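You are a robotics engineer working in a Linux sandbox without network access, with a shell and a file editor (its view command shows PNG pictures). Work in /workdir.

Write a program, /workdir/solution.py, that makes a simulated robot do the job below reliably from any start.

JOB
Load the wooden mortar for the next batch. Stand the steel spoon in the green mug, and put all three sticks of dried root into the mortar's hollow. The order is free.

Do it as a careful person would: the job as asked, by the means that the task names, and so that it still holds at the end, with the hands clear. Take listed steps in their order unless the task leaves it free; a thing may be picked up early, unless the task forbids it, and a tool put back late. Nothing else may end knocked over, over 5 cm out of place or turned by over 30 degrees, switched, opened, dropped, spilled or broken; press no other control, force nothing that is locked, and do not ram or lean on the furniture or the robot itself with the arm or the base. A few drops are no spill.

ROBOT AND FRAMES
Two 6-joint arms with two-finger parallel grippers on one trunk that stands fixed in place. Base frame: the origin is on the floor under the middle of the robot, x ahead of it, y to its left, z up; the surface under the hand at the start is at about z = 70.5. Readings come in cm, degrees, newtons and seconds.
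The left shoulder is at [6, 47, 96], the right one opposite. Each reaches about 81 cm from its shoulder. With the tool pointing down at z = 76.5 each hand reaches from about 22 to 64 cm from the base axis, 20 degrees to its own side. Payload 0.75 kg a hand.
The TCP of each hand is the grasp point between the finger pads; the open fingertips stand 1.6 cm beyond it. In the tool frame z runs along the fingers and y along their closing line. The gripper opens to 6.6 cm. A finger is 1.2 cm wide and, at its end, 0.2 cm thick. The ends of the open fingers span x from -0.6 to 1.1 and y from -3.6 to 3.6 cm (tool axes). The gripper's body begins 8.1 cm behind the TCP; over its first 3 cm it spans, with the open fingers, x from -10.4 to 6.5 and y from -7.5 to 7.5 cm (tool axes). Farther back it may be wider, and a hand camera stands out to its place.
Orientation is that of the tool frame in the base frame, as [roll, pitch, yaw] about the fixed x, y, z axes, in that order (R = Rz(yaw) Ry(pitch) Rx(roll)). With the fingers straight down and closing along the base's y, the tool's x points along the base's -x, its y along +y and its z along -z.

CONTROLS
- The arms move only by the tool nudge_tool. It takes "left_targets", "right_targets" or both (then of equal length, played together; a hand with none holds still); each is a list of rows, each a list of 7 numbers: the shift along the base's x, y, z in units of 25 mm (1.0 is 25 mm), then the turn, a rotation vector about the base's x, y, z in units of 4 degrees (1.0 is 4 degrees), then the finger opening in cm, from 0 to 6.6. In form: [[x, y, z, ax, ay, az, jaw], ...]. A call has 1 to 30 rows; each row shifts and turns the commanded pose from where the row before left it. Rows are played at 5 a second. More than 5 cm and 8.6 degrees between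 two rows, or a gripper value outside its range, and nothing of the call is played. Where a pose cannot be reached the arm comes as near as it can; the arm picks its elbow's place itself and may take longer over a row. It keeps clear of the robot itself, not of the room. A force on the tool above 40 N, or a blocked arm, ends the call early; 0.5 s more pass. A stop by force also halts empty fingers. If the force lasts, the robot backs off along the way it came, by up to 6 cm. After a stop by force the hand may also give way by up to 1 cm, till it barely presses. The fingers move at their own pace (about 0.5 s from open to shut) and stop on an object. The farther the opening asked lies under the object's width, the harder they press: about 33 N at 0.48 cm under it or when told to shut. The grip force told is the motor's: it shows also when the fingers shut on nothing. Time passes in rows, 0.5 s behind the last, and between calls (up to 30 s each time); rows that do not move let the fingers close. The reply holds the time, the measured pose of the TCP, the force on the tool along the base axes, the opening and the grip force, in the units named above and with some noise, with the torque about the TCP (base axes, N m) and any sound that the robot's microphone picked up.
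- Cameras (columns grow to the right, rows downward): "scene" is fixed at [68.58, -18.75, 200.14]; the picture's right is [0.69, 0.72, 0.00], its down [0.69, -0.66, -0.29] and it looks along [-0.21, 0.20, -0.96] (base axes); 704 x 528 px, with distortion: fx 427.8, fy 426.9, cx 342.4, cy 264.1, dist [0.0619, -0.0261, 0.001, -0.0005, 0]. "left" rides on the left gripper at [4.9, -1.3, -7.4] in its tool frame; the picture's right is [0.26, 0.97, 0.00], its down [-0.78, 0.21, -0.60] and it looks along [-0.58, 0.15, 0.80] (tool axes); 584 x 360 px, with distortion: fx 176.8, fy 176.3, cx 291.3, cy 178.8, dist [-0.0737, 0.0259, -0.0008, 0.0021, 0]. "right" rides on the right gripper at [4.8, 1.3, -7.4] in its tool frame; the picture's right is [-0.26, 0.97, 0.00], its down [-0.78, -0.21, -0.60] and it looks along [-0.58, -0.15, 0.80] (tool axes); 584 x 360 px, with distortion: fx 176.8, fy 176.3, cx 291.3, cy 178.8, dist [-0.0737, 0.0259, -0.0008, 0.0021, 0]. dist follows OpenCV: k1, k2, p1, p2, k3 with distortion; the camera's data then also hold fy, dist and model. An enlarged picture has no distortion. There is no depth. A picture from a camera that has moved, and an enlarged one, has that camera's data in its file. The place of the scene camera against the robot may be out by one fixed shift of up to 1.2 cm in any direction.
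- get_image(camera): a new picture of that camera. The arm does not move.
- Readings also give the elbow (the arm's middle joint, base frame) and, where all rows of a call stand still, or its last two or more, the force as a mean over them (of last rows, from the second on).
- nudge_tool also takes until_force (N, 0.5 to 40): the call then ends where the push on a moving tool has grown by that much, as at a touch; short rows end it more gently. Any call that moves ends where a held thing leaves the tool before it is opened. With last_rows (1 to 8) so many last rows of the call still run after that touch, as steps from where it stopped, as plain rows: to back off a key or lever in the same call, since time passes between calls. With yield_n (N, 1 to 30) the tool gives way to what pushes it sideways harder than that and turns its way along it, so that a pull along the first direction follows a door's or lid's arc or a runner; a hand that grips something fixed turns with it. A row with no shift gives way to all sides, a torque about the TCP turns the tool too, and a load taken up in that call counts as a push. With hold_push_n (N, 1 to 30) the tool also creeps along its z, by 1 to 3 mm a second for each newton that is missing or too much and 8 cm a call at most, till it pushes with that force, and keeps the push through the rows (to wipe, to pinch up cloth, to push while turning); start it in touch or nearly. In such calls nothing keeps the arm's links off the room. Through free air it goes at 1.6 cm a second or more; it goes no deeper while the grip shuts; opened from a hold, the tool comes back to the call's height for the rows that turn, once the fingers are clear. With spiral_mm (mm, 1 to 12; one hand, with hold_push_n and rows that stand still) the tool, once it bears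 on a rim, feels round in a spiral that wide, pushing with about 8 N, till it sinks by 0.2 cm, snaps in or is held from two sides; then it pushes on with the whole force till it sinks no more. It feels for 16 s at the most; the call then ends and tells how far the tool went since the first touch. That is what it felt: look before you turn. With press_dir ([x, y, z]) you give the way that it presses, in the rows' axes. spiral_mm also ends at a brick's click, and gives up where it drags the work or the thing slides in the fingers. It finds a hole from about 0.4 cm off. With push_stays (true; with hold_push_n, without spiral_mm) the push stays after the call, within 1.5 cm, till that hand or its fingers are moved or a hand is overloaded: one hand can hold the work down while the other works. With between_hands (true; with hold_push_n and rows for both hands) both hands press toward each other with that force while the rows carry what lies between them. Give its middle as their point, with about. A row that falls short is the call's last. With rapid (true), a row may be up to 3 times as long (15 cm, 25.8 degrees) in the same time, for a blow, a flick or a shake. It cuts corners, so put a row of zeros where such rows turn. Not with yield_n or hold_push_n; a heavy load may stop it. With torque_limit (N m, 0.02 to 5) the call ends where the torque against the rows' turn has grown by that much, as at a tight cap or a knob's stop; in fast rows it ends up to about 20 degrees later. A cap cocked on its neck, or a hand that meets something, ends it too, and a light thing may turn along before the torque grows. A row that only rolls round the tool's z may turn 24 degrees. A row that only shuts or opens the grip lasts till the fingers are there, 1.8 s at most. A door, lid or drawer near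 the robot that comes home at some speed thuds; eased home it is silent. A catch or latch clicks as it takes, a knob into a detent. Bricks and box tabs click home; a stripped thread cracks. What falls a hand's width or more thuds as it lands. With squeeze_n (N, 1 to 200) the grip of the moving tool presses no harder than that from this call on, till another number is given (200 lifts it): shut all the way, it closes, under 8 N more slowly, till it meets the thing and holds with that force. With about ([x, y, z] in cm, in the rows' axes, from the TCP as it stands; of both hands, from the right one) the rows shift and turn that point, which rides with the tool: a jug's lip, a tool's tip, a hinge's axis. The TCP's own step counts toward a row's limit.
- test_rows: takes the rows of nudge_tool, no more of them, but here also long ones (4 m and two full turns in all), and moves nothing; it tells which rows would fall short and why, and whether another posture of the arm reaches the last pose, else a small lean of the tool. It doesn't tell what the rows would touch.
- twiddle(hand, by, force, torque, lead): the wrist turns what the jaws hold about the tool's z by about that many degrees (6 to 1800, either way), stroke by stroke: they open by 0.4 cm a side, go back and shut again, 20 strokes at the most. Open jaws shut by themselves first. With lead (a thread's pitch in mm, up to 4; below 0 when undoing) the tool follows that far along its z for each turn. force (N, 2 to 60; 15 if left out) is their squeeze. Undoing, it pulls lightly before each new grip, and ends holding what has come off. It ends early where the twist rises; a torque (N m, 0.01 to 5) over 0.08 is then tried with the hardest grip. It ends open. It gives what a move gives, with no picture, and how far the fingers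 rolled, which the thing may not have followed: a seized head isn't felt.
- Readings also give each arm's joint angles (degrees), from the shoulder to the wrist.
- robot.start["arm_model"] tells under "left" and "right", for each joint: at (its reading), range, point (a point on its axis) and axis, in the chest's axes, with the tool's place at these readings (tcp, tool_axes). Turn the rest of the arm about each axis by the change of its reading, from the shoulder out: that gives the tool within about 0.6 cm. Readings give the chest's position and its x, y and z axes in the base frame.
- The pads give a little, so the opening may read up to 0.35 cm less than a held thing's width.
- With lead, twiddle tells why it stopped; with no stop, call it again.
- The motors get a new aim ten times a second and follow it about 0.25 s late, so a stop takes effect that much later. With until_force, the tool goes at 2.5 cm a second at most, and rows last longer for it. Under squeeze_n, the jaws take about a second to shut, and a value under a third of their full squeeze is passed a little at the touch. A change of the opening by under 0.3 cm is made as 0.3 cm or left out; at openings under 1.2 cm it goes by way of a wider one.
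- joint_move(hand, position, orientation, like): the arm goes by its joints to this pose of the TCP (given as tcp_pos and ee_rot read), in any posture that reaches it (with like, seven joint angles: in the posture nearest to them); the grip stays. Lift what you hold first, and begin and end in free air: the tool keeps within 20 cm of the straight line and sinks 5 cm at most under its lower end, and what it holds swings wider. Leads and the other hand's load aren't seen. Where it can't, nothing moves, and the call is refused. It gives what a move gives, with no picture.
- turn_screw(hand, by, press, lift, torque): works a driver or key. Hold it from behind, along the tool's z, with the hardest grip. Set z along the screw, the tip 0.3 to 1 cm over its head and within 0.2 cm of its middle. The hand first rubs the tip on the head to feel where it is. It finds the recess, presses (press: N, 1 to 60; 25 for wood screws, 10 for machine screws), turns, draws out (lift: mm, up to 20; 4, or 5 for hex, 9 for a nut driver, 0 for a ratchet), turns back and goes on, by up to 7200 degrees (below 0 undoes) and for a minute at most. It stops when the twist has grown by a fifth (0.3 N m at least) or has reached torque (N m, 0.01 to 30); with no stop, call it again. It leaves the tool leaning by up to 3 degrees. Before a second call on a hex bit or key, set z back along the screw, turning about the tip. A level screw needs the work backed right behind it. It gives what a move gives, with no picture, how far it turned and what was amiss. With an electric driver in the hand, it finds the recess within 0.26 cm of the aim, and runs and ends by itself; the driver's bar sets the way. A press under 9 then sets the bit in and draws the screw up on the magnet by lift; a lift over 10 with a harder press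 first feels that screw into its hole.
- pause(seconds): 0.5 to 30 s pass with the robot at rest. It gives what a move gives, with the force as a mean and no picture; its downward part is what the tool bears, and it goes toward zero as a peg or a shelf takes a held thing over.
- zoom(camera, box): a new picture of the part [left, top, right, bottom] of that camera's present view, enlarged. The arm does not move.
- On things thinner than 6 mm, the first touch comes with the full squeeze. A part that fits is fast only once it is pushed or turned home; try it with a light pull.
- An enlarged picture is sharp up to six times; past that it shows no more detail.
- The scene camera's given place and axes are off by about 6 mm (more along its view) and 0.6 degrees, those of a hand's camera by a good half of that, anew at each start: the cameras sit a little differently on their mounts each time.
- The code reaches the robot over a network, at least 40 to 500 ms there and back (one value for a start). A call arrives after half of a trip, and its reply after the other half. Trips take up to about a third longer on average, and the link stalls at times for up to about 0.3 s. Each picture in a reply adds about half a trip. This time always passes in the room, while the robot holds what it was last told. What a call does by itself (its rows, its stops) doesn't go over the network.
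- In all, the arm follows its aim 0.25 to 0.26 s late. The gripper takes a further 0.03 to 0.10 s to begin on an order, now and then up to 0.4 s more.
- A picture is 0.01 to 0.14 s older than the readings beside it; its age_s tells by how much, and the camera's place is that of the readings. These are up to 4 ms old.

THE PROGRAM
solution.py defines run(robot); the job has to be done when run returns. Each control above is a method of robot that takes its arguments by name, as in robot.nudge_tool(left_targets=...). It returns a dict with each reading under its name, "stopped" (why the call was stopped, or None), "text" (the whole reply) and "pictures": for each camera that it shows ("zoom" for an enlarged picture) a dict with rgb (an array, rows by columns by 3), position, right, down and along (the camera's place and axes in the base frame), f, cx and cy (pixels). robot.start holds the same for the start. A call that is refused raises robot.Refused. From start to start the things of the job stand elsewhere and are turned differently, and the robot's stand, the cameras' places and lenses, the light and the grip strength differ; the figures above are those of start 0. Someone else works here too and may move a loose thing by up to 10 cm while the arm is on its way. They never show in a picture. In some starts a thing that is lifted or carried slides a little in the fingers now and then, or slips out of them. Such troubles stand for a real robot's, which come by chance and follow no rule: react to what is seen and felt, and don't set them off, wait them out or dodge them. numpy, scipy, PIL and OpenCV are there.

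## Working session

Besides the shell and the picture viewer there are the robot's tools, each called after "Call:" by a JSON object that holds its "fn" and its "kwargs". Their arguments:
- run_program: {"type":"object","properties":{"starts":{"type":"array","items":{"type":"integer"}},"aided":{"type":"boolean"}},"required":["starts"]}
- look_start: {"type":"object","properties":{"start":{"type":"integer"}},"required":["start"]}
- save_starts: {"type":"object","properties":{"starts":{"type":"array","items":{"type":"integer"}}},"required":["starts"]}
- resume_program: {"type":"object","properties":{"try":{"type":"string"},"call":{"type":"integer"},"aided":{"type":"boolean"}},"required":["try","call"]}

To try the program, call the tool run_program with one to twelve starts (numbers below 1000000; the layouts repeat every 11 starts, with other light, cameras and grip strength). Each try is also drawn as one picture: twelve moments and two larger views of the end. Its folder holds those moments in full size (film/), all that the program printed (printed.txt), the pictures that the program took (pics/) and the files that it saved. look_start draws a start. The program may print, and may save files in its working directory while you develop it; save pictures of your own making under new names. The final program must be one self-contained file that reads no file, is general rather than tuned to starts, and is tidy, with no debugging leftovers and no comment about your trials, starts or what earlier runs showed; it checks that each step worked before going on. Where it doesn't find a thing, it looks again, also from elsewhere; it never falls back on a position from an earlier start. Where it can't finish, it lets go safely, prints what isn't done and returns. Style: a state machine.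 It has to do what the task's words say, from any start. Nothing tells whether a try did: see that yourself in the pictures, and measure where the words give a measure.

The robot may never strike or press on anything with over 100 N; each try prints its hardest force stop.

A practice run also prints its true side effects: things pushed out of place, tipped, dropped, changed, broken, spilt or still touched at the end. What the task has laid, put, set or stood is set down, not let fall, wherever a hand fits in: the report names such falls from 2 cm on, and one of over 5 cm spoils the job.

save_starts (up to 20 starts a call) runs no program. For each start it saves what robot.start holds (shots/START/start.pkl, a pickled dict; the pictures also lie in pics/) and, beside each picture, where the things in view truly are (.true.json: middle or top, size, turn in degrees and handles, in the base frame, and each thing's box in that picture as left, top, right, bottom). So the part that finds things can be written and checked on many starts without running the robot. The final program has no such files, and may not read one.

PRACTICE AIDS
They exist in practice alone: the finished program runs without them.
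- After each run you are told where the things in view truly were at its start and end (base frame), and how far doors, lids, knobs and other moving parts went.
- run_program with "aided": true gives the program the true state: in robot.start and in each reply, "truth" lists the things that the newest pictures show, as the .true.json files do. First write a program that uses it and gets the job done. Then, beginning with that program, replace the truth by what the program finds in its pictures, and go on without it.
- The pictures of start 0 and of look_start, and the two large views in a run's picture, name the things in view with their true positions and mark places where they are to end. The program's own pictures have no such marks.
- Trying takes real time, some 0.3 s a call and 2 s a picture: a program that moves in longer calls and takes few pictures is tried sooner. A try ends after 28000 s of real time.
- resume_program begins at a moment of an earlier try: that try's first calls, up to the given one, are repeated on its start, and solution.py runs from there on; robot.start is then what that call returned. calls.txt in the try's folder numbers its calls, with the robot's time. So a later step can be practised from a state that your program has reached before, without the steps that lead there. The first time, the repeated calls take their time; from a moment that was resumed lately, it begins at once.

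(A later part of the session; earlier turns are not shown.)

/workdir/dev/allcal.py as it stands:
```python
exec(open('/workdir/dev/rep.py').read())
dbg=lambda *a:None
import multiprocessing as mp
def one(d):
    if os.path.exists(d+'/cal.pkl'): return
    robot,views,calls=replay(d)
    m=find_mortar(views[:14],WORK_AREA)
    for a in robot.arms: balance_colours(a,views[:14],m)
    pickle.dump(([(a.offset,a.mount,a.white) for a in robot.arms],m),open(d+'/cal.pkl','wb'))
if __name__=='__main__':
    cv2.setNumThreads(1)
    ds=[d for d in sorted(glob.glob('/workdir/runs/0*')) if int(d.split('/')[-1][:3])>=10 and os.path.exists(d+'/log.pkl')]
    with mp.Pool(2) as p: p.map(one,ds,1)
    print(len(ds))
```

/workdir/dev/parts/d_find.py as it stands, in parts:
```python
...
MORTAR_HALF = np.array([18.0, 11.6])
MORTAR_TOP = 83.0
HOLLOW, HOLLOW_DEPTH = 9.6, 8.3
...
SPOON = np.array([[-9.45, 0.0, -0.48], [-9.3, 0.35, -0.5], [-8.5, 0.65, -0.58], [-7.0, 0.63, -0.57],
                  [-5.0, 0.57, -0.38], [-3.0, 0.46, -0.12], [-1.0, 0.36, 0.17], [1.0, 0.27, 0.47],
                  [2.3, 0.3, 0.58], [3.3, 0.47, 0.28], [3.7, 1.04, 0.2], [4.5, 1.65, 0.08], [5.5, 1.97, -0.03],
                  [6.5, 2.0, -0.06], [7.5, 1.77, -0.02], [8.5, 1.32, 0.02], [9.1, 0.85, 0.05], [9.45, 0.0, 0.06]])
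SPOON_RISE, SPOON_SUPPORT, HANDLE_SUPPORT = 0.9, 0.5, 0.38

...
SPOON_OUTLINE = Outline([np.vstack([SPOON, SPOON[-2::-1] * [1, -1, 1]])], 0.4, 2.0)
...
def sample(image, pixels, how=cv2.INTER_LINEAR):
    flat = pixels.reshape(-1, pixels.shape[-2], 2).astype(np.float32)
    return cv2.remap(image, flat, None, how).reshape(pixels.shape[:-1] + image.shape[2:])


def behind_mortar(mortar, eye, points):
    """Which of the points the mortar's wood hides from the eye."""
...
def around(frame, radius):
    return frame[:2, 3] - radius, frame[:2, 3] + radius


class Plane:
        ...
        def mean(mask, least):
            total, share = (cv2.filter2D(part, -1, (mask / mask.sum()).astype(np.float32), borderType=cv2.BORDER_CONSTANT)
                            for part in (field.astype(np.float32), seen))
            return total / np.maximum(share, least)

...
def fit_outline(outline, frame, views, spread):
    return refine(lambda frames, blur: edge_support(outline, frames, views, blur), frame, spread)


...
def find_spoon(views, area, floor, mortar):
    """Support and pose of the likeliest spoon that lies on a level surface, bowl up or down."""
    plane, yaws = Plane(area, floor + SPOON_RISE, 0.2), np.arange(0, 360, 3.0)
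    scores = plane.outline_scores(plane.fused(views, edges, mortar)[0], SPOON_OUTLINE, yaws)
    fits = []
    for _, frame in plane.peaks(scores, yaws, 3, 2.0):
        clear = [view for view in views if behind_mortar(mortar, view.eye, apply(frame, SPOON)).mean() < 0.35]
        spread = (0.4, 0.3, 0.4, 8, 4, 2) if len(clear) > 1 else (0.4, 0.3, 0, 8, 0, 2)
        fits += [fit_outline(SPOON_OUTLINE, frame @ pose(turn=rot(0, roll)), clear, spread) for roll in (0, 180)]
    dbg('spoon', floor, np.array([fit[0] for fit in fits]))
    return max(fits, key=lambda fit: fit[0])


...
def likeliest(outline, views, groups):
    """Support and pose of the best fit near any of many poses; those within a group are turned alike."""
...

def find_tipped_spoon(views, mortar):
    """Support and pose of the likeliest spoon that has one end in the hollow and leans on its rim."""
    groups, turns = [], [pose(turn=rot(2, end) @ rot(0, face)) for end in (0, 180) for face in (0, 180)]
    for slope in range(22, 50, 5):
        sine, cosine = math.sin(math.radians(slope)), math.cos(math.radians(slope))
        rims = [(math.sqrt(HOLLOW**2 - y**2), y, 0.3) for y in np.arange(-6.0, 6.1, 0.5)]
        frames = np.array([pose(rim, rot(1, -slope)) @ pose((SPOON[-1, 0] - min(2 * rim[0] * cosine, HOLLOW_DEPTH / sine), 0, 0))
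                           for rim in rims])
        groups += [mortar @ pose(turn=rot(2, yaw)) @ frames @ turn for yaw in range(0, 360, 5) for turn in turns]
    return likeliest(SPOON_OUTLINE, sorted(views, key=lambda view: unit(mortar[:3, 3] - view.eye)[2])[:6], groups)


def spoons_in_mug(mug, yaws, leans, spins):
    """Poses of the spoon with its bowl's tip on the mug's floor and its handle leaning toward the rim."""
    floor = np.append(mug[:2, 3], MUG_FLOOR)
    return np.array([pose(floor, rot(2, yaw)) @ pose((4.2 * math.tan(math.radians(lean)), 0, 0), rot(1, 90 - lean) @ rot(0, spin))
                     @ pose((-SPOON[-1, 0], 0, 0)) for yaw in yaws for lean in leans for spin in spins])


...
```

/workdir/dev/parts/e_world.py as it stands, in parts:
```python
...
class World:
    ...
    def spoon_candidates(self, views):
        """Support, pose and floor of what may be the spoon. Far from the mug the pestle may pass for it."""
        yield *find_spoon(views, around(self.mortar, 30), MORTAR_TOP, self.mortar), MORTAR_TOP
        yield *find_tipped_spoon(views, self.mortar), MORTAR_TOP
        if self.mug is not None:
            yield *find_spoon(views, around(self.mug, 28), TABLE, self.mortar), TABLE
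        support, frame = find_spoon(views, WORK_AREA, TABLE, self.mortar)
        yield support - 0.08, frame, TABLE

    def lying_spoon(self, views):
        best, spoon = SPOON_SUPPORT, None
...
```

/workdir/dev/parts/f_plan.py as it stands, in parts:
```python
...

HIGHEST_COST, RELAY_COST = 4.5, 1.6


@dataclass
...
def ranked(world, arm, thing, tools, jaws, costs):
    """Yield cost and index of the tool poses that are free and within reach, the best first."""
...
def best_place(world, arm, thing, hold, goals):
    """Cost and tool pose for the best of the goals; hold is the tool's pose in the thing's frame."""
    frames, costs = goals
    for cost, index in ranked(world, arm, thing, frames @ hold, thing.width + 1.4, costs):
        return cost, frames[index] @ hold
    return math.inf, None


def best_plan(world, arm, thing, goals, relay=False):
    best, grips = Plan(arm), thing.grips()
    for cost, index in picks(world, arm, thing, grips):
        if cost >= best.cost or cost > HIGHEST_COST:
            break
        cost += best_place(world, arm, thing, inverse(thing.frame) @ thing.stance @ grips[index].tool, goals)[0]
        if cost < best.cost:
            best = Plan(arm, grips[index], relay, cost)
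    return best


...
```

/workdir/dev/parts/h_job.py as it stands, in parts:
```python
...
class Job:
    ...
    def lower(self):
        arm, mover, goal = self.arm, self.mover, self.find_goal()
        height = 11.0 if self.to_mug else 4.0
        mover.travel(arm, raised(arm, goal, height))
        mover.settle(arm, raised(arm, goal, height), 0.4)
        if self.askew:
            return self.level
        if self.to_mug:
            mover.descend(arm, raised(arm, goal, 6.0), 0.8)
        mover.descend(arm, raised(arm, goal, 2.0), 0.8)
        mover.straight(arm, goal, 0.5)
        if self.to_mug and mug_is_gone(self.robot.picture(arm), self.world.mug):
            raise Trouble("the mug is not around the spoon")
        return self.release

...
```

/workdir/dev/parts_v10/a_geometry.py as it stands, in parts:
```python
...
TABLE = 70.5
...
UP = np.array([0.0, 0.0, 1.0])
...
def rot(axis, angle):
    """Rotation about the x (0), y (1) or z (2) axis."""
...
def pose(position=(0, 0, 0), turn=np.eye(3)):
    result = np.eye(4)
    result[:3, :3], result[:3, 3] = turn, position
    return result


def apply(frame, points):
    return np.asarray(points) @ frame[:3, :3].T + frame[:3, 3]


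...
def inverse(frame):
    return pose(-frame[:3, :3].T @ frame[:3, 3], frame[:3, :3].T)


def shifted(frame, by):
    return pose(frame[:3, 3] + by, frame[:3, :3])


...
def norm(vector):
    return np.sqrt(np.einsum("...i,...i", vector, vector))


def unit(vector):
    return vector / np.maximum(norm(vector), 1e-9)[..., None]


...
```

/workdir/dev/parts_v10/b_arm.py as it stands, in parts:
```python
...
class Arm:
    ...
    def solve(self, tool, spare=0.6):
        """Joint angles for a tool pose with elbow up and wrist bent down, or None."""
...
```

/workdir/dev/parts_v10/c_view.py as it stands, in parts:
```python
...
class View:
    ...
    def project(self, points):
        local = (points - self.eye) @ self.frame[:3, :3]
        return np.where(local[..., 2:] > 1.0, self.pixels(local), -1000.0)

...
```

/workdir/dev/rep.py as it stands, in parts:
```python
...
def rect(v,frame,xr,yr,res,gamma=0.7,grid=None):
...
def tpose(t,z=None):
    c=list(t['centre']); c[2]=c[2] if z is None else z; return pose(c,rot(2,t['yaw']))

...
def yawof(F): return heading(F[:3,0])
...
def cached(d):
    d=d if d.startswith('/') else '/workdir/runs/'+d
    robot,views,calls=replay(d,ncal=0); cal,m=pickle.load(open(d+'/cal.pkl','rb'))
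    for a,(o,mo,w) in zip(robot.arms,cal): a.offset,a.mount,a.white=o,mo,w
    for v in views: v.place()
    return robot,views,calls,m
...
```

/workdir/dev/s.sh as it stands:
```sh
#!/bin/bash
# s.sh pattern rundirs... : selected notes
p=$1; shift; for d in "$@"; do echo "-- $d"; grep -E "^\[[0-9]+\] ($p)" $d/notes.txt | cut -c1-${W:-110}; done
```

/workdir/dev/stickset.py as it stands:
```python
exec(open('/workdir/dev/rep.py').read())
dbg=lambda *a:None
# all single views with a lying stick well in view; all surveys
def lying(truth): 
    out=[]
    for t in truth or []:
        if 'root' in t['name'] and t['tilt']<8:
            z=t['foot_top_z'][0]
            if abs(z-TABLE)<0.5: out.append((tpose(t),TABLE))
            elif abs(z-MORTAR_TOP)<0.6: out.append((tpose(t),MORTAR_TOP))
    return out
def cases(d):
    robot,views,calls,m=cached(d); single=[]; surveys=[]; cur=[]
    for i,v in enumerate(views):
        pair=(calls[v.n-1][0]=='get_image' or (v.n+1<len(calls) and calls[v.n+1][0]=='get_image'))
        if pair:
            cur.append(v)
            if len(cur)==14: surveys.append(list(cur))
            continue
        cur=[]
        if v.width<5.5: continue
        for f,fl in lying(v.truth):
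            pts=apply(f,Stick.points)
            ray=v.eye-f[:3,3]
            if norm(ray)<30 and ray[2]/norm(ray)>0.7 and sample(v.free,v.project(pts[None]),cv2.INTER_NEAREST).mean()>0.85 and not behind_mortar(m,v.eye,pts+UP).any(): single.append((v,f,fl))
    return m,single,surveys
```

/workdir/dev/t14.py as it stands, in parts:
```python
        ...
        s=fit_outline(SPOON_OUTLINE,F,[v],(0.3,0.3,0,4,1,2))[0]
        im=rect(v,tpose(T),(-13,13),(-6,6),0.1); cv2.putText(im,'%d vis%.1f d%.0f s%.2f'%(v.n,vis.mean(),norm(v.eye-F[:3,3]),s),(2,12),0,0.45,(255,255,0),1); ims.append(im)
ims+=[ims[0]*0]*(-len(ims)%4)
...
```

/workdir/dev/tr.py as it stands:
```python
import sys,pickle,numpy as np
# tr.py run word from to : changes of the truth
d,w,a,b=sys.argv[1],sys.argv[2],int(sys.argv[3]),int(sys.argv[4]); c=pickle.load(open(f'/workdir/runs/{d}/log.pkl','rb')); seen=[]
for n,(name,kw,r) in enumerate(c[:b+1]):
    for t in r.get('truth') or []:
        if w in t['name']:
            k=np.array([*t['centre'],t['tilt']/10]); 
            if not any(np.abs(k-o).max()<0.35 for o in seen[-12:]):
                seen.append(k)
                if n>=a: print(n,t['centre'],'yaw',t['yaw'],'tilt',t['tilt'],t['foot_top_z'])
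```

Call:
{"fn": "run_program", "kwargs": {"starts": [44,45,46,47,49,50,51,52,53,54], "aided": true}}

```text
start 44: the program ran to its end; ended at 116 s after 78 calls; force stops 0; side effects: none; picture: runs/019_start44/film.png
truly, at the start (base frame, cm): steel spoon middle [42.7, -24.2, 83.8], turned -102.0 degrees; mug middle [40.3, -49.7, 75.2], turned -86.0 degrees; phone stand middle [77.0, 61.4, 89.5], turned 22.0 degrees; stick of dried root middle [28.7, 18.5, 71.6], turned -77.0 degrees; wooden mortar middle [35.5, -13.0, 76.7], turned -102.0 degrees; stick of dried root middle [42.0, 19.0, 71.7], turned -90.0 degrees; stick of dried root middle [38.3, 44.4, 71.6], turned -150.0 degrees
truly, at the end (base frame, cm): steel spoon middle [39.4, -51.3, 79.5], turned 79.0 degrees; mug middle [40.3, -49.7, 75.2], turned -86.0 degrees; phone stand middle [77.0, 61.4, 89.5], turned 22.0 degrees; stick of dried root middle [28.7, 18.5, 71.6], turned -77.0 degrees; wooden mortar middle [35.5, -13.0, 76.7], turned -102.0 degrees; stick of dried root middle [42.0, 19.0, 71.7], turned -90.0 degrees; stick of dried root middle [38.3, 44.4, 71.6], turned -150.0 degrees; flat brush middle [58.5, -47.5, 71.3], turned -62.0 degrees; bristles of the flat brush middle [64.0, -58.0, 71.3], turned to 1.3 degrees (shut -45.0, open 45.0); blue pail middle [63.3, 40.3, 80.4], turned -90.0 degrees
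truly, parts that move: bristles of the flat brush turns from -45 (shut) to 45 (open) degrees: 1.3 at the start, 1.3 to 1.3 on the way, 1.3 at the end; upper pole of the phone stand slides from 0 (shut) to 200 (open) mm: -0 at the start, -0 to -0 on the way, -0 at the end
carry: dropped on purpose
Not done: only 0 of the sticks are in the hollow

start 45: the program ran to its end; ended at 119 s after 80 calls; force stops 0; side effects: none; picture: runs/019_start45/film.png
truly, at the start (base frame, cm): steel spoon middle [43.3, -22.1, 83.8], turned -133.0 degrees; mug middle [38.7, -42.7, 75.2], turned -103.0 degrees; phone stand middle [83.9, 78.5, 89.5], turned -5.0 degrees; stick of dried root middle [37.6, 25.9, 71.6], turned 129.0 degrees; wooden mortar middle [42.9, -8.7, 76.7], turned -133.0 degrees; stick of dried root middle [47.3, 28.2, 71.7], turned 61.0 degrees; stick of dried root middle [39.3, 36.9, 71.6], turned -179.0 degrees; blue pail middle [68.3, 45.3, 80.4], turned -90.0 degrees
truly, at the end (base frame, cm): steel spoon middle [39.9, -38.5, 78.7], turned -108.0 degrees; mug middle [38.7, -42.7, 75.2], turned -103.0 degrees; phone stand middle [83.9, 78.5, 89.5], turned -5.0 degrees; stick of dried root middle [37.6, 25.9, 71.6], turned 129.0 degrees; wooden mortar middle [42.9, -8.7, 76.7], turned -133.0 degrees; stick of dried root middle [47.3, 28.2, 71.7], turned 61.0 degrees; stick of dried root middle [39.3, 36.9, 71.6], turned -179.0 degrees; flat brush middle [63.5, -42.5, 71.3], turned -62.0 degrees; blue pail middle [68.3, 45.3, 80.4], turned -90.0 degrees; bristles of the flat brush middle [69.0, -53.0, 71.3], turned to 1.3 degrees (shut -45.0, open 45.0)
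truly, parts that move: bristles of the flat brush turns from -45 (shut) to 45 (open) degrees: 1.3 at the start, 1.3 to 1.3 on the way, 1.3 at the end
carry: dropped on purpose
Not done: only 0 of the sticks are in the hollow

start 46: the program ran to its end; ended at 272 s after 172 calls; force stops 0; side effects: none; picture: runs/019_start46/film.png
truly, at the start (base frame, cm): steel spoon middle [33.5, -1.2, 83.8], turned 179.0 degrees; mug middle [41.6, -32.3, 75.2], turned 52.0 degrees; phone stand middle [78.2, 72.7, 89.5], turned -19.0 degrees; stick of dried root middle [32.5, 36.8, 71.6], turned 175.0 degrees; wooden mortar middle [43.1, 8.1, 76.7], turned 179.0 degrees; stick of dried root middle [35.8, 25.3, 71.7], turned -168.0 degrees; stick of dried root middle [44.0, 47.2, 71.6], turned 86.0 degrees; blue pail middle [63.3, 45.3, 80.4], turned -90.0 degrees
truly, at the end (base frame, cm): steel spoon middle [42.2, -31.6, 78.8], turned -127.0 degrees; mug middle [41.6, -32.3, 75.2], turned 52.0 degrees; phone stand middle [78.2, 72.7, 89.5], turned -19.0 degrees; stick of dried root middle [32.5, 36.8, 71.6], turned 175.0 degrees; wooden mortar middle [43.1, 8.1, 76.7], turned 179.0 degrees; stick of dried root middle [35.8, 25.3, 71.7], turned -168.0 degrees; stick of dried root middle [44.0, 47.2, 71.6], turned 86.0 degrees; flat brush middle [58.5, -42.5, 71.3], turned -62.0 degrees; blue pail middle [63.3, 45.3, 80.4], turned -90.0 degrees; bristles of the flat brush middle [64.0, -53.0, 71.3], turned to 1.3 degrees (shut -45.0, open 45.0)
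truly, parts that move: bristles of the flat brush turns from -45 (shut) to 45 (open) degrees: 1.3 at the start, 1.3 to 1.3 on the way, 1.3 at the end
carry: dropped on purpose
lower: the right arm cannot reach where it has to go
lower: the right arm cannot reach where it has to go
lower: the right arm cannot reach where it has to go
carry: stopped in row 8 (right hand): the held thing left the tool; the commanded pose is now the measured one
Not done: only 0 of the sticks are in the hollow

start 47: the program ran to its end; ended at 141 s after 83 calls; force stops 0; side effects: none; picture: runs/019_start47/film.png
truly, at the start (base frame, cm): steel spoon middle [51.1, 5.6, 83.8], turned 16.0 degrees; mug middle [41.3, -31.9, 75.2], turned -87.0 degrees; phone stand middle [94.8, 66.8, 89.5], turned 39.0 degrees; stick of dried root middle [44.1, 26.3, 71.6], turned -70.0 degrees; wooden mortar middle [44.4, -6.0, 76.7], turned 16.0 degrees; stick of dried root middle [50.8, 19.5, 71.7], turned 85.0 degrees; stick of dried root middle [44.7, 40.5, 71.6], turned -96.0 degrees
truly, at the end (base frame, cm): steel spoon middle [43.8, -30.5, 78.8], turned 169.0 degrees; mug middle [41.3, -31.9, 75.2], turned -87.0 degrees; phone stand middle [94.8, 66.8, 89.5], turned 39.0 degrees; stick of dried root middle [44.1, 26.3, 71.6], turned -70.0 degrees; wooden mortar middle [44.4, -6.0, 76.7], turned 16.0 degrees; stick of dried root middle [44.7, 40.5, 71.6], turned -96.0 degrees
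truly, parts that move: bristles of the flat brush turns from -45 (shut) to 45 (open) degrees: 1.3 at the start, 1.3 to 1.3 on the way, 1.3 at the end
carry: dropped on purpose
Not done: only 0 of the sticks are in the hollow

start 49: the program ran to its end; ended at 173 s after 94 calls; force stops 0; side effects: none; picture: runs/019_start49/film.png
truly, at the start (base frame, cm): steel spoon middle [49.8, -13.6, 83.8], turned -8.0 degrees; mug middle [44.9, -51.3, 75.2], turned -141.0 degrees; phone stand middle [83.3, 66.4, 89.5], turned -21.0 degrees; stick of dried root middle [39.1, 14.6, 71.6], turned -53.0 degrees; wooden mortar middle [39.0, -21.4, 76.7], turned -9.0 degrees; stick of dried root middle [50.3, 14.1, 71.7], turned 89.0 degrees; stick of dried root middle [46.5, 27.3, 71.6], turned 70.0 degrees
truly, at the end (base frame, cm): steel spoon middle [48.3, -52.0, 78.7], turned 139.0 degrees; mug middle [44.9, -51.3, 75.2], turned -141.0 degrees; phone stand middle [83.3, 66.4, 89.5], turned -21.0 degrees; stick of dried root middle [39.1, 14.6, 71.6], turned -53.0 degrees; wooden mortar middle [39.0, -21.4, 76.7], turned -9.0 degrees; stick of dried root middle [50.3, 14.1, 71.7], turned 89.0 degrees; stick of dried root middle [46.5, 27.3, 71.6], turned 70.0 degrees; flat brush middle [63.5, -52.5, 71.3], turned -62.0 degrees; bristles of the flat brush middle [69.0, -63.0, 71.3], turned to 1.3 degrees (shut -45.0, open 45.0); blue pail middle [68.3, 35.3, 80.4], turned -90.0 degrees; lilac basin middle [85.5, -43.5, 75.6], turned -90.0 degrees
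truly, parts that move: upper pole of the phone stand slides from 0 (shut) to 200 (open) mm: -0 at the start, -0 to -0 on the way, -0 at the end; tilting head of the phone stand turns from -40 (shut) to 60 (open) degrees: 0 at the start, 0 to 0 on the way, 0 at the end; sprung jaw of the phone stand slides from 0 (shut) to 25 (open) mm: -0 at the start, -0 to -0 on the way, -0 at the end; bristles of the flat brush turns from -45 (shut) to 45 (open) degrees: 1.3 at the start, 1.3 to 1.3 on the way, 1.3 at the end
carry: dropped on purpose
Not done: only 0 of the sticks are in the hollow

start 50: the program ran to its end; ended at 518 s after 270 calls; force stops 0; side effects: none; picture: runs/019_start50/film.png
truly, at the start (base frame, cm): steel spoon middle [53.7, -18.8, 83.8], turned -85.0 degrees; mug middle [45.0, -37.6, 75.2], turned 7.0 degrees; phone stand middle [95.2, 63.9, 89.5], turned 139.0 degrees; stick of dried root middle [36.6, 14.0, 71.6], turned -10.0 degrees; wooden mortar middle [43.6, -10.1, 76.7], turned -85.0 degrees; stick of dried root middle [47.1, 14.0, 71.7], turned -90.0 degrees; stick of dried root middle [35.7, 33.7, 71.6], turned 78.0 degrees
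truly, at the end (base frame, cm): steel spoon middle [51.9, -28.8, 80.0], turned 109.0 degrees; mug middle [45.0, -37.6, 75.2], turned 7.0 degrees; phone stand middle [95.2, 63.9, 89.5], turned 139.0 degrees; stick of dried root middle [41.9, -8.5, 76.9], turned -129.0 degrees; wooden mortar middle [43.6, -10.1, 76.7], turned -85.0 degrees; stick of dried root middle [44.9, -13.3, 76.9], turned -137.0 degrees; stick of dried root middle [43.6, -10.4, 75.9], turned 50.0 degrees; blue pail middle [68.3, 35.3, 80.4], turned -90.0 degrees
truly, parts that move: bristles of the flat brush turns from -45 (shut) to 45 (open) degrees: 1.3 at the start, 1.3 to 1.3 on the way, 1.3 at the end; right leg of the small tripod turns from 0 (shut) to 40 (open) degrees: -0 at the start, -0 to -0 on the way, -0 at the end
carry: dropped on purpose
carry: stopped in row 9 (right hand): the held thing left the tool; the commanded pose is now the measured one
Not done: the spoon does not stand in the mug

start 51: the program ran to its end; ended at 160 s after 82 calls; force stops 0; side effects: none; picture: runs/019_start51/film.png
truly, at the start (base frame, cm): steel spoon middle [38.9, -20.9, 83.8], turned -159.0 degrees; mug middle [46.2, -43.8, 75.2], turned -22.0 degrees; phone stand middle [88.8, 55.1, 89.5], turned -83.0 degrees; stick of dried root middle [35.0, 21.5, 71.6], turned 136.0 degrees; wooden mortar middle [44.5, -8.8, 76.7], turned -159.0 degrees; stick of dried root middle [47.9, 21.4, 71.7], turned 122.0 degrees; stick of dried root middle [40.2, 37.7, 71.6], turned 102.0 degrees
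truly, at the end (base frame, cm): steel spoon middle [46.8, -41.7, 78.7], turned -141.0 degrees; mug middle [46.2, -43.8, 75.2], turned -22.0 degrees; phone stand middle [88.8, 55.1, 89.5], turned -83.0 degrees; stick of dried root middle [35.0, 21.5, 71.6], turned 136.0 degrees; wooden mortar middle [44.5, -8.8, 76.7], turned -159.0 degrees; stick of dried root middle [47.9, 21.4, 71.7], turned 122.0 degrees; stick of dried root middle [40.2, 37.7, 71.6], turned 102.0 degrees; flat brush middle [63.5, -47.5, 71.3], turned -62.0 degrees; bristles of the flat brush middle [69.0, -58.0, 71.3], turned to 1.3 degrees (shut -45.0, open 45.0); blue pail middle [68.3, 40.3, 80.4], turned -90.0 degrees
truly, parts that move: bristles of the flat brush turns from -45 (shut) to 45 (open) degrees: 1.3 at the start, 1.3 to 1.3 on the way, 1.3 at the end
carry: dropped on purpose
Not done: only 0 of the sticks are in the hollow

start 52: the program ran to its end; ended at 398 s after 211 calls; force stops 0; side effects: none; picture: runs/019_start52/film.png
truly, at the start (base frame, cm): steel spoon middle [51.1, -3.6, 83.8], turned -5.0 degrees; mug middle [45.0, -38.4, 75.2], turned 84.0 degrees; phone stand middle [81.8, 81.5, 89.5], turned -80.0 degrees; stick of dried root middle [37.1, 19.2, 71.6], turned 69.0 degrees; wooden mortar middle [40.9, -12.1, 76.7], turned -5.0 degrees; stick of dried root middle [46.5, 25.8, 71.7], turned -140.0 degrees; stick of dried root middle [43.0, 40.9, 71.6], turned -105.0 degrees
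truly, at the end (base frame, cm): steel spoon middle [52.2, -28.6, 71.4], turned -179.0 degrees; mug middle [45.0, -38.4, 75.2], turned 84.0 degrees; phone stand middle [81.8, 81.5, 89.5], turned -80.0 degrees; stick of dried root middle [38.7, -10.8, 76.7], turned 48.0 degrees; wooden mortar middle [40.9, -12.1, 76.7], turned -5.0 degrees; stick of dried root middle [42.1, -14.4, 77.2], turned 42.0 degrees; stick of dried root middle [41.0, -12.3, 76.0], turned 47.0 degrees; blue pail middle [68.3, 45.3, 80.4], turned -90.0 degrees; white dosing cup middle [73.2, 41.4, 74.1], turned -90.0 degrees
truly, parts that move: bristles of the flat brush turns from -45 (shut) to 45 (open) degrees: 1.3 at the start, 1.3 to 1.3 on the way, 1.3 at the end
carry: dropped on purpose
Not done: the spoon does not stand in the mug

start 53: the program ran to its end; ended at 157 s after 94 calls; force stops 0; side effects: none; picture: runs/019_start53/film.png
truly, at the start (base frame, cm): steel spoon middle [34.6, -19.0, 83.8], turned -173.0 degrees; mug middle [37.6, -43.2, 75.2], turned -93.0 degrees; phone stand middle [76.9, 64.0, 89.5], turned 70.0 degrees; stick of dried root middle [39.1, 27.8, 71.6], turned 36.0 degrees; wooden mortar middle [43.0, -8.6, 76.7], turned -173.0 degrees; stick of dried root middle [47.0, 19.0, 71.7], turned -90.0 degrees; stick of dried root middle [48.9, 34.9, 71.6], turned -86.0 degrees
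truly, at the end (base frame, cm): steel spoon middle [34.8, -42.0, 79.6], turned 30.0 degrees; mug middle [36.9, -42.5, 75.2], turned -104.0 degrees; phone stand middle [76.9, 64.0, 89.5], turned 70.0 degrees; stick of dried root middle [39.1, 27.8, 71.6], turned 36.0 degrees; wooden mortar middle [43.0, -8.6, 76.7], turned -173.0 degrees; stick of dried root middle [47.0, 19.0, 71.7], turned -90.0 degrees; stick of dried root middle [48.9, 34.9, 71.6], turned -86.0 degrees; flat brush middle [63.5, -47.5, 71.3], turned -62.0 degrees; blue pail middle [68.3, 40.3, 80.4], turned -90.0 degrees; bristles of the flat brush middle [69.0, -58.0, 71.3], turned to 1.3 degrees (shut -45.0, open 45.0)
truly, parts that move: bristles of the flat brush turns from -45 (shut) to 45 (open) degrees: 1.3 at the start, 1.3 to 1.3 on the way, 1.3 at the end
carry: dropped on purpose
lower: something is in the way of the right hand
Not done: only 0 of the sticks are in the hollow

start 54: the program ran to its end; ended at 92 s after 59 calls; force stops 0; side effects: none; picture: runs/019_start54/film.png
truly, at the start (base frame, cm): steel spoon middle [44.2, -14.2, 83.8], turned -88.0 degrees; mug middle [34.3, -44.0, 75.2], turned -65.0 degrees; phone stand middle [88.2, 56.9, 89.5], turned -143.0 degrees; stick of dried root middle [30.0, 23.2, 71.6], turned 63.0 degrees; wooden mortar middle [34.5, -5.1, 76.7], turned -88.0 degrees; stick of dried root middle [44.1, 25.0, 71.7], turned -75.0 degrees; stick of dried root middle [38.6, 33.3, 71.6], turned 1.0 degrees; blue pail middle [63.3, 45.3, 80.4], turned -90.0 degrees
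truly, at the end (base frame, cm): steel spoon middle [33.7, -45.1, 78.8], turned 90.0 degrees; mug middle [34.3, -44.0, 75.2], turned -65.0 degrees; phone stand middle [88.2, 56.9, 89.5], turned -143.0 degrees; stick of dried root middle [30.0, 23.2, 71.6], turned 63.0 degrees; wooden mortar middle [34.5, -5.1, 76.7], turned -88.0 degrees; stick of dried root middle [44.1, 25.0, 71.7], turned -75.0 degrees; stick of dried root middle [38.6, 33.3, 71.6], turned 1.0 degrees; blue pail middle [63.3, 45.3, 80.4], turned -90.0 degrees; white dosing cup middle [68.2, 41.4, 74.1], turned -90.0 degrees
truly, parts that move: bristles of the flat brush turns from -45 (shut) to 45 (open) degrees: 1.3 at the start, 1.3 to 1.3 on the way, 1.3 at the end
lower: dropped on purpose
Not done: only 0 of the sticks are in the hollow
```

```bash
cd /workdir; W=125 dev/s.sh "plan sp|width|TROUBLE|SABO|goal|== (level|put)" runs/019_start46 runs/019_start50 runs/019_start53| grep -v -E "^\[(1[5-9][0-9]|2[0-9][0-9])\] (goal|width)"; W=90 dev/s.sh "spoon|SABO" runs/019_start52 | head -12; python3 dev/tr.py 019_start50 spoon 30 140
```

```text
-- runs/019_start46
[21] plan spoon [33.78 -1.39 83.96] right False 1.7413654217927785 [ 0.17 -0.12 -0.98]
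[24] plan spoon [33.73 -1.51 83.98] right False 2.224412379678073 [ 0.17 -0.24 -0.96]
[31] width 0.74 [0.  2.  6.9] [ 0.15 -0.   -0.01]
[32] goal 0.2814187477212821 [ 40.74 -32.37  82.66] [-0.39  0.79 -0.48]
[32] SABOTAGE right 0.74 [ 41.24 -15.88  87.52]
[33] TROUBLE dropped on purpose
[59] plan spoon [ 40.07 -15.26  71.69] right False 1.98798991762991 [ 0.17  0.   -0.98]
[69] width 0.78 [-9.  -8.6  7.5] [-0.19  0.08 -0.27]
[70] goal 0.10679844663508956 [ 39.97 -35.    82.03] [-0.56 -0.67 -0.48]
[73] goal 0.10706986840198007 [ 40.06 -35.1   82.03] [-0.56 -0.67 -0.48]
[73] TROUBLE the right arm cannot reach where it has to go
[75] goal 0.10706986840198007 [ 40.06 -35.1   82.03] [-0.56 -0.67 -0.48]
[77] goal 0.10719688921943789 [ 40.1  -35.13  82.03] [-0.56 -0.67 -0.48]
[77] TROUBLE the right arm cannot reach where it has to go
[79] goal 0.10719688921943789 [ 40.1  -35.13  82.03] [-0.56 -0.67 -0.48]
[81] goal 0.10728703569697781 [ 40.2  -34.99  82.03] [-0.56 -0.67 -0.48]
[81] TROUBLE the right arm cannot reach where it has to go
[83] == put_back
[110] plan spoon [29.77  7.99 84.25] right False 1.1414207402164456 [ 0.17 -0.   -0.98]
[115] plan spoon [32.04  9.83 83.9 ] right False 0.7163512857646205 [ 0.44 -0.   -0.9 ]
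[123] width 0.78 [2.6 4.2 7.8] [-0.14  0.06 -0.07]
[124] goal 0.2651262021799035 [ 42.23 -35.17  83.07] [ 0.54 -0.46 -0.71]
[125] TROUBLE stopped in row 8 (right hand): the held thing left the tool; the commanded pose is now the measured one
[148] plan spoon [34.77 -1.47 83.45] right False 0.3546460453709482 [ 0.56 -0.   -0.83]
-- runs/019_start50
[21] plan spoon [ 53.72 -19.46  84.14] right False 0.8714710052476369 [ 0.17 -0.   -0.98]
[30] width 0.75 [-2.5 -0.7  8.4] [ 0.09 -0.05 -0.27]
[31] goal 0.29059094936939484 [ 42.8  -36.54  82.81] [-0.15  0.86 -0.48]
[31] SABOTAGE right 0.75 [ 52.68 -25.88  87.83]
[32] TROUBLE dropped on purpose
[58] plan spoon [ 53.46 -20.78  84.04] right False 0.7343193502742082 [ 0.31 -0.   -0.95]
[68] width 0.73 [2.9 3.9 7.6] [ 0.12  0.18 -0.29]
[69] goal 0.28163858258749996 [ 43.03 -36.62  82.75] [ 0.01  0.8  -0.6 ]
[70] TROUBLE stopped in row 9 (right hand): the held thing left the tool; the commanded pose is now the measured one
[119] width 3.01 [-3.6  2.2  5.5] [0.09 0.   0.03]
[120] goal 0.7151380978496722 [34.59 -0.11 84.82] [ 0.  0. -1.]
[122] goal 0.7379923011629547 [34.85  0.26 84.82] [ 0.  0. -1.]
[140] width 3.0 [ 9.4 16.6  9.7] [0.04 0.18 0.15]
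[141] goal 0.5514447165662868 [ 44.21 -10.08  76.71] [-0. -0. -1.]
[143] goal 0.5514241326202963 [ 43.68 -10.57  76.71] [-0. -0. -1.]
-- runs/019_start53
[21] plan spoon [ 34.65 -18.83  83.43] right False 1.725920554407476 [ 0.17 -0.   -0.98]
[30] width 0.86 [ 7.1  8.7 14.9] [-0.06 -0.25 -0.47]
[31] goal 0.30125069605483074 [ 37.58 -39.44  83.96] [-0.16  0.86 -0.48]
[31] SABOTAGE right 0.86 [ 39.56 -20.26  88.02]
[32] TROUBLE dropped on purpose
[58] plan spoon [ 34.59 -18.89  83.4 ] right False 1.7827836026410533 [ 0.17 -0.   -0.98]
[68] width 0.83 [ 5.8  9.  20.9] [ 0.12 -0.87 -0.7 ]
[69] == level
[73] goal 0.30235987848401674 [ 37.59 -39.73  83.91] [-0.17  0.87 -0.47]
[75] goal 0.30213004397899945 [ 37.73 -39.97  83.91] [-0.17  0.87 -0.47]
[79] TROUBLE something is in the way of the right hand
[81] goal 0.30213004397899945 [ 37.73 -39.97  83.91] [-0.17  0.87 -0.47]
[83] goal 0.30376251009101846 [ 36.93 -39.33  83.91] [-0.17  0.87 -0.47]
-- runs/019_start52
[21] spoon 83.0 [0.68 0.56 0.27 0.29 0.45 0.42]
[31] SABOTAGE right 0.82 [ 43.1  -21.25  90.46]
[55] spoon 83.0 [0.48 0.48 0.27 0.29 0.38 0.37]
[55] spoon 70.5 [0.49 0.48 0.49 0.48 0.42 0.33]
[55] spoon 70.5 [0.49 0.48 0.5  0.48 0.49 0.47]
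[70] spoon 83.0 [0.24 0.24 0.27 0.28 0.46 0.46]
[70] spoon 70.5 [0.49 0.48 0.47 0.46 0.42 0.33]
[70] spoon 70.5 [0.49 0.48 0.51 0.49 0.47 0.46]
[210] spoon 83.0 [0.47 0.47 0.28 0.31 0.44 0.43]
[210] spoon 70.5 [0.75 0.69 0.51 0.5  0.49 0.48]
31 [53.6, -18.8, 86.8] yaw -85.0 tilt 16 [85.3, 88.2]
32 [53.4, -20.1, 83.8] yaw -83.0 tilt 17 [82.4, 85.3]
69 [53.3, -20.1, 86.9] yaw -83.0 tilt 16 [85.4, 88.4]
70 [51.7, -28.8, 80.0] yaw 91.0 tilt 94 [70.4, 89.5]
```

```bash
cd /workdir; OMP_NUM_THREADS=1 python3 dev/allcal.py; python3 - <<'E'
p='dev/parts/f_plan.py'; s=open(p).read()
old=s[s.index("    for cost, index in ranked(world, arm, thing, frames @ hold, thing.width + 1.4, costs):"):s.index("def best_plan(")]
new='''    for cost, index in ranked(world, arm, thing, frames @ hold, thing.width + 1.4, costs):
        tool, upright = frames[index] @ hold, frames[index][2, 0] < -0.5
        if not upright or arm.solve(shifted(tool, OVER_MUG * UP), spare=2.5) is not None:
            return cost, tool
    return math.inf, None


'''
s=s.replace(old,new).replace("HIGHEST_COST, RELAY_COST = 4.5, 1.6\n","HIGHEST_COST, RELAY_COST = 4.5, 1.6\nOVER_MUG = 11.0  # the spoon goes straight down by so much\n")
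open(p,'w').write(s)
p='dev/parts/h_job.py'; s=open(p).read()
s=s.replace("height = 11.0 if self.to_mug else 4.0","height = OVER_MUG if self.to_mug else 4.0"); open(p,'w').write(s)
E
cat > dev/t21.py <<'E'
exec(open('/workdir/dev/rep.py').read())
def show(F): return f"{F[:3,3]} yaw {yawof(F):.0f} pitch {math.degrees(math.asin(F[2,0])):.0f} roll {math.degrees(math.asin(F[2,1])):.0f} up {F[2,2]>0}"
robot,views,c,m=cached('019_start53'); vs=views[:14]
T=[t for v in vs for t in v.truth if 'spoon' in t['name']][0]; F0=tpose(T)
s,F=find_spoon(vs,around(m,30),MORTAR_TOP,m); print(s,show(F))
for roll in(17,0,180):
    for V in(vs,views[14:15],views[15:16],views[14:16],views[:16]):
        s,F=fit_outline(SPOON_OUTLINE,F0@pose(turn=rot(0,roll)),V,(0.3,0.3,0.2*(len(V)>1),4,2*(len(V)>1),1)); print(roll,len(V),round(s,2),show(F))
ims=[rect(v,F0,(-13,13),(-5,5),0.1) for v in views[:16] if sample(v.free,v.project(apply(F0,SPOON)[None]),cv2.INTER_NEAREST).mean()>0.8][-8:]
robot,views,c,m=cached('019_start52'); vs=[v for v in views if 33<v.n<=70]
T=[t for v in vs for t in v.truth if 'spoon' in t['name']][0]; F=tpose(T)@pose(turn=rot(0,14)); print(T['centre'],T['tilt'])
ims+=[ims[0]*0]*(-len(ims)%4)
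for v in vs:
    pts=apply(F,SPOON_OUTLINE.points); vis=(sample(v.free,v.project(pts[None]),cv2.INTER_NEAREST)[0]>0)&~behind_mortar(m,v.eye,pts)
    if vis.mean()>0.3:
        s=fit_outline(SPOON_OUTLINE,F,[v],(0.3,0.3,0,4,1,2))[0]
        im=rect(v,tpose(T),(-13,13),(-5,5),0.1); cv2.putText(im,'%d vis%.1f d%.0f s%.2f'%(v.n,vis.mean(),norm(v.eye-F[:3,3]),s),(2,12),0,0.45,(255,255,0),1); ims.append(im)
ims+=[ims[0]*0]*(-len(ims)%4)
cv2.imwrite('v/a.png',np.vstack([np.hstack(ims[i:i+4]) for i in range(0,len(ims),4)])[...,::-1])
E
python3 dev/t21.py; tail -5 runs/019_start52/notes.txt | cut -c1-100
```

```text
63
spoon 83.0 [0.6  0.61 0.31 0.31 0.41 0.4 ]
0.6098808291409565 [ 34.65 -18.83  83.43] yaw -174 pitch 4 roll -4 up False
17 14 0.6 [ 34.61 -18.74  83.8 ] yaw -173 pitch 0 roll 15 up True
17 1 0.65 [ 34.43 -18.76  83.72] yaw -174 pitch -0 roll 15 up True
17 1 0.74 [ 34.5  -18.81  83.74] yaw -173 pitch 0 roll 16 up True
17 2 0.68 [ 34.52 -18.75  83.94] yaw -173 pitch 1 roll 16 up True
17 16 0.62 [ 34.53 -18.75  83.88] yaw -173 pitch 1 roll 15 up True
0 14 0.6 [ 34.62 -18.75  83.83] yaw -174 pitch 1 roll 3 up True
0 1 0.64 [ 34.45 -18.77  83.8 ] yaw -174 pitch -0 roll 11 up True
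0 1 0.73 [ 34.53 -18.77  83.8 ] yaw -173 pitch -0 roll 9 up True
0 2 0.66 [ 34.5  -18.77  83.81] yaw -174 pitch 0 roll 9 up True
0 16 0.61 [ 34.55 -18.76  83.85] yaw -174 pitch 1 roll 7 up True
180 14 0.61 [ 34.58 -18.84  83.47] yaw -174 pitch 4 roll -4 up False
180 1 0.57 [ 34.32 -18.8   83.8 ] yaw -173 pitch 0 roll 11 up False
180 1 0.64 [ 34.45 -18.79  83.8 ] yaw -173 pitch 0 roll -10 up False
180 2 0.58 [ 34.49 -18.83  83.61] yaw -174 pitch 4 roll -1 up False
180 16 0.6 [ 34.58 -18.85  83.46] yaw -174 pitch 4 roll -5 up False
[45.6, -26.3, 79.0] 68
[210] still laid 0.5836854405892546
[210] still laid 0.7733868445854771
[210] still laid 0.7064290043911804
[210] == choose
[210] cpu 96.135443248
```

View /workdir/v/a.png

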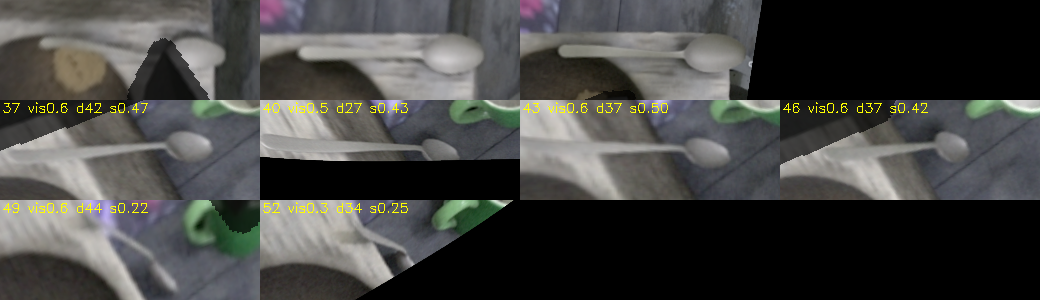

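```bash
cd /workdir; python3 - <<'E'
p='dev/parts/d_find.py'; s=open(p).read()
old=s[s.index("def find_tipped_spoon("):s.index("def spoons_in_mug(")]
new='''def leaning(points, yaw, slope, below):
    """Poses that rise at the slope toward yaw through the points, with so much of the spoon's length below them."""
    frames = np.tile(pose(turn=rot(2, yaw) @ rot(1, -slope)), (len(points), 1, 1))
    frames[:, :3, 3] = points + np.outer(SPOON[-1, 0] - below, frames[0, :3, 0])
    return frames


def find_spoon_in_hollow(views, mortar):
    """Support and pose of the likeliest spoon that has one end in the hollow and leans on its rim."""
    across = np.arange(-6.0, 6.1, 0.5)
    rim = np.column_stack([np.sqrt(HOLLOW**2 - across**2), across, np.full_like(across, 0.3)])
    groups = []
    for slope, yaw in itertools.product(range(22, 50, 5), range(0, 360, 5)):
        below = np.minimum(2 * rim[:, 0] * math.cos(math.radians(slope)), HOLLOW_DEPTH / math.sin(math.radians(slope)))
        frames = mortar @ leaning(rim @ rot(2, yaw).T, yaw, slope, below)
        groups += [frames @ pose(turn=rot(2, end) @ rot(0, face)) for end in (0, 180) for face in (0, 180)]
    return likeliest(SPOON_OUTLINE, sorted(views, key=lambda view: unit(mortar[:3, 3] - view.eye)[2])[:6], groups)


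def find_spoon_at_wall(views, mortar):
    """Support and pose of the likeliest spoon that stands on its bowl and leans on the mortar from outside."""
    fits = [(0.0, None)]
    for side, (depth, length) in zip((0, 90, 180, 270), [MORTAR_HALF, MORTAR_HALF[::-1]] * 2):
        wall = mortar @ pose(turn=rot(2, side))
        edge = np.array([(x - depth, y, 0.0) for x in (0.0, 0.7) for y in np.arange(-length, length, 0.5)])
        groups = [wall @ leaning(edge, yaw, slope, (MORTAR_TOP - TABLE) / math.sin(math.radians(slope)))
                  @ pose(turn=rot(2, 180) @ rot(0, spin))
                  for slope in range(48, 86, 6) for yaw in range(-48, 49, 12) for spin in range(0, 360, 45)]
        outside = [view for view in views if apply(inverse(wall), view.eye)[0] < 3 - depth]
        fits.append(likeliest(SPOON_OUTLINE, outside, groups))
    return max(fits, key=lambda fit: fit[0])


'''
s=s.replace(old,new)
s=s.replace("""clear, spread) for roll in (0, 180)]""","""clear, spread) for roll in SPOON_ROLLS]""")
s=s.replace("SPOON_RISE, SPOON_SUPPORT, HANDLE_SUPPORT =","SPOON_ROLLS = (-14, 14, 180)  # it rests on either side of its bowl, or bowl down\nSPOON_RISE, SPOON_SUPPORT, HANDLE_SUPPORT =")
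s=s.replace("(0.4, 0.3, 0.4, 8, 4, 2) if len(clear) > 1 else (0.4, 0.3, 0, 8, 0, 2)","(0.4, 0.3, 0.4, 5, 4, 2) if len(clear) > 1 else (0.4, 0.3, 0, 5, 0, 2)")
open(p,'w').write(s)
p='dev/parts/e_world.py'; s=open(p).read()
s=s.replace("find_tipped_spoon","find_spoon_in_hollow").replace("""        yield support - 0.08, frame, TABLE
""","""        yield support - 0.08, frame, TABLE
        yield *find_spoon_at_wall(views, self.mortar), MORTAR_TOP
""")
open(p,'w').write(s)
E
cat > dev/t19.py <<'E'
exec(open('/workdir/dev/stickset.py').read())
for d,ks,f in(('018_start41',(1,),find_spoon_in_hollow),('019_start52',(1,-1),find_spoon_at_wall),('019_start50',(1,2,-1),find_spoon_at_wall),('012_start45',(1,),find_spoon_at_wall),('018_start65',(1,),find_spoon_at_wall),('013_start59',(1,),find_spoon_at_wall)):
    m,single,surveys=cases(d)
    for k in ks:
        if k>=len(surveys): continue
        vs=surveys[k]; T=[t for v in vs for t in v.truth if 'spoon' in t['name']][-1]; t=time.time()
        s,F=f(vs,m)
        print(d,k,'sup %.2f'%s,F[:3,3],'yaw %.0f tilt %.0f'%(yawof(F),math.degrees(math.acos(F[2,2]))),'| true',T['centre'],T['yaw'],T['tilt'],T['foot_top_z'],'t %.1f'%(time.time()-t))
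E
python3 dev/t19.py
```

```text
018_start41 1 sup 0.69 [ 48.09 -15.68  80.99] yaw -25 tilt 40 | true [48.0, -15.5, 80.8] -25.0 38 [74.2, 87.4] t 2.6
019_start52 1 sup 0.54 [30.28  7.17 77.06] yaw 79 tilt 83 | true [45.6, -26.3, 79.0] -126.0 68 [69.7, 88.3] t 2.4
019_start52 -1 sup 0.54 [30.32  7.21 77.04] yaw 79 tilt 83 | true [52.2, -28.6, 71.4] -179.0 17 [69.9, 72.9] t 2.7
019_start50 1 sup 0.56 [ 33.19 -21.89  79.44] yaw 100 tilt 91 | true [53.4, -20.1, 83.8] -83.0 17 [82.4, 85.3] t 4.2
019_start50 2 sup 0.53 [ 33.24 -22.24  79.4 ] yaw 101 tilt 91 | true [51.7, -28.8, 80.0] 91.0 94 [70.4, 89.5] t 4.2
019_start50 -1 sup 0.55 [ 33.21 -21.85  79.34] yaw 102 tilt 91 | true [51.9, -28.8, 80.0] 109.0 94 [70.5, 89.5] t 4.2
012_start45 1 sup 0.51 [ 53.12 -14.22  79.13] yaw 54 tilt 87 | true [39.7, -38.4, 78.8] -96.0 55 [70.5, 87.0] t 3.5
018_start65 1 sup 0.68 [ 24.09 -19.1   79.79] yaw 120 tilt 95 | true [48.7, -7.5, 71.4] -90.0 17 [69.9, 72.9] t 2.9
013_start59 1 sup 0.48 [26.04  8.43 79.41] yaw 106 tilt 92 | true [55.9, -33.9, 71.4] -68.0 14 [70.0, 72.8] t 3.1
```

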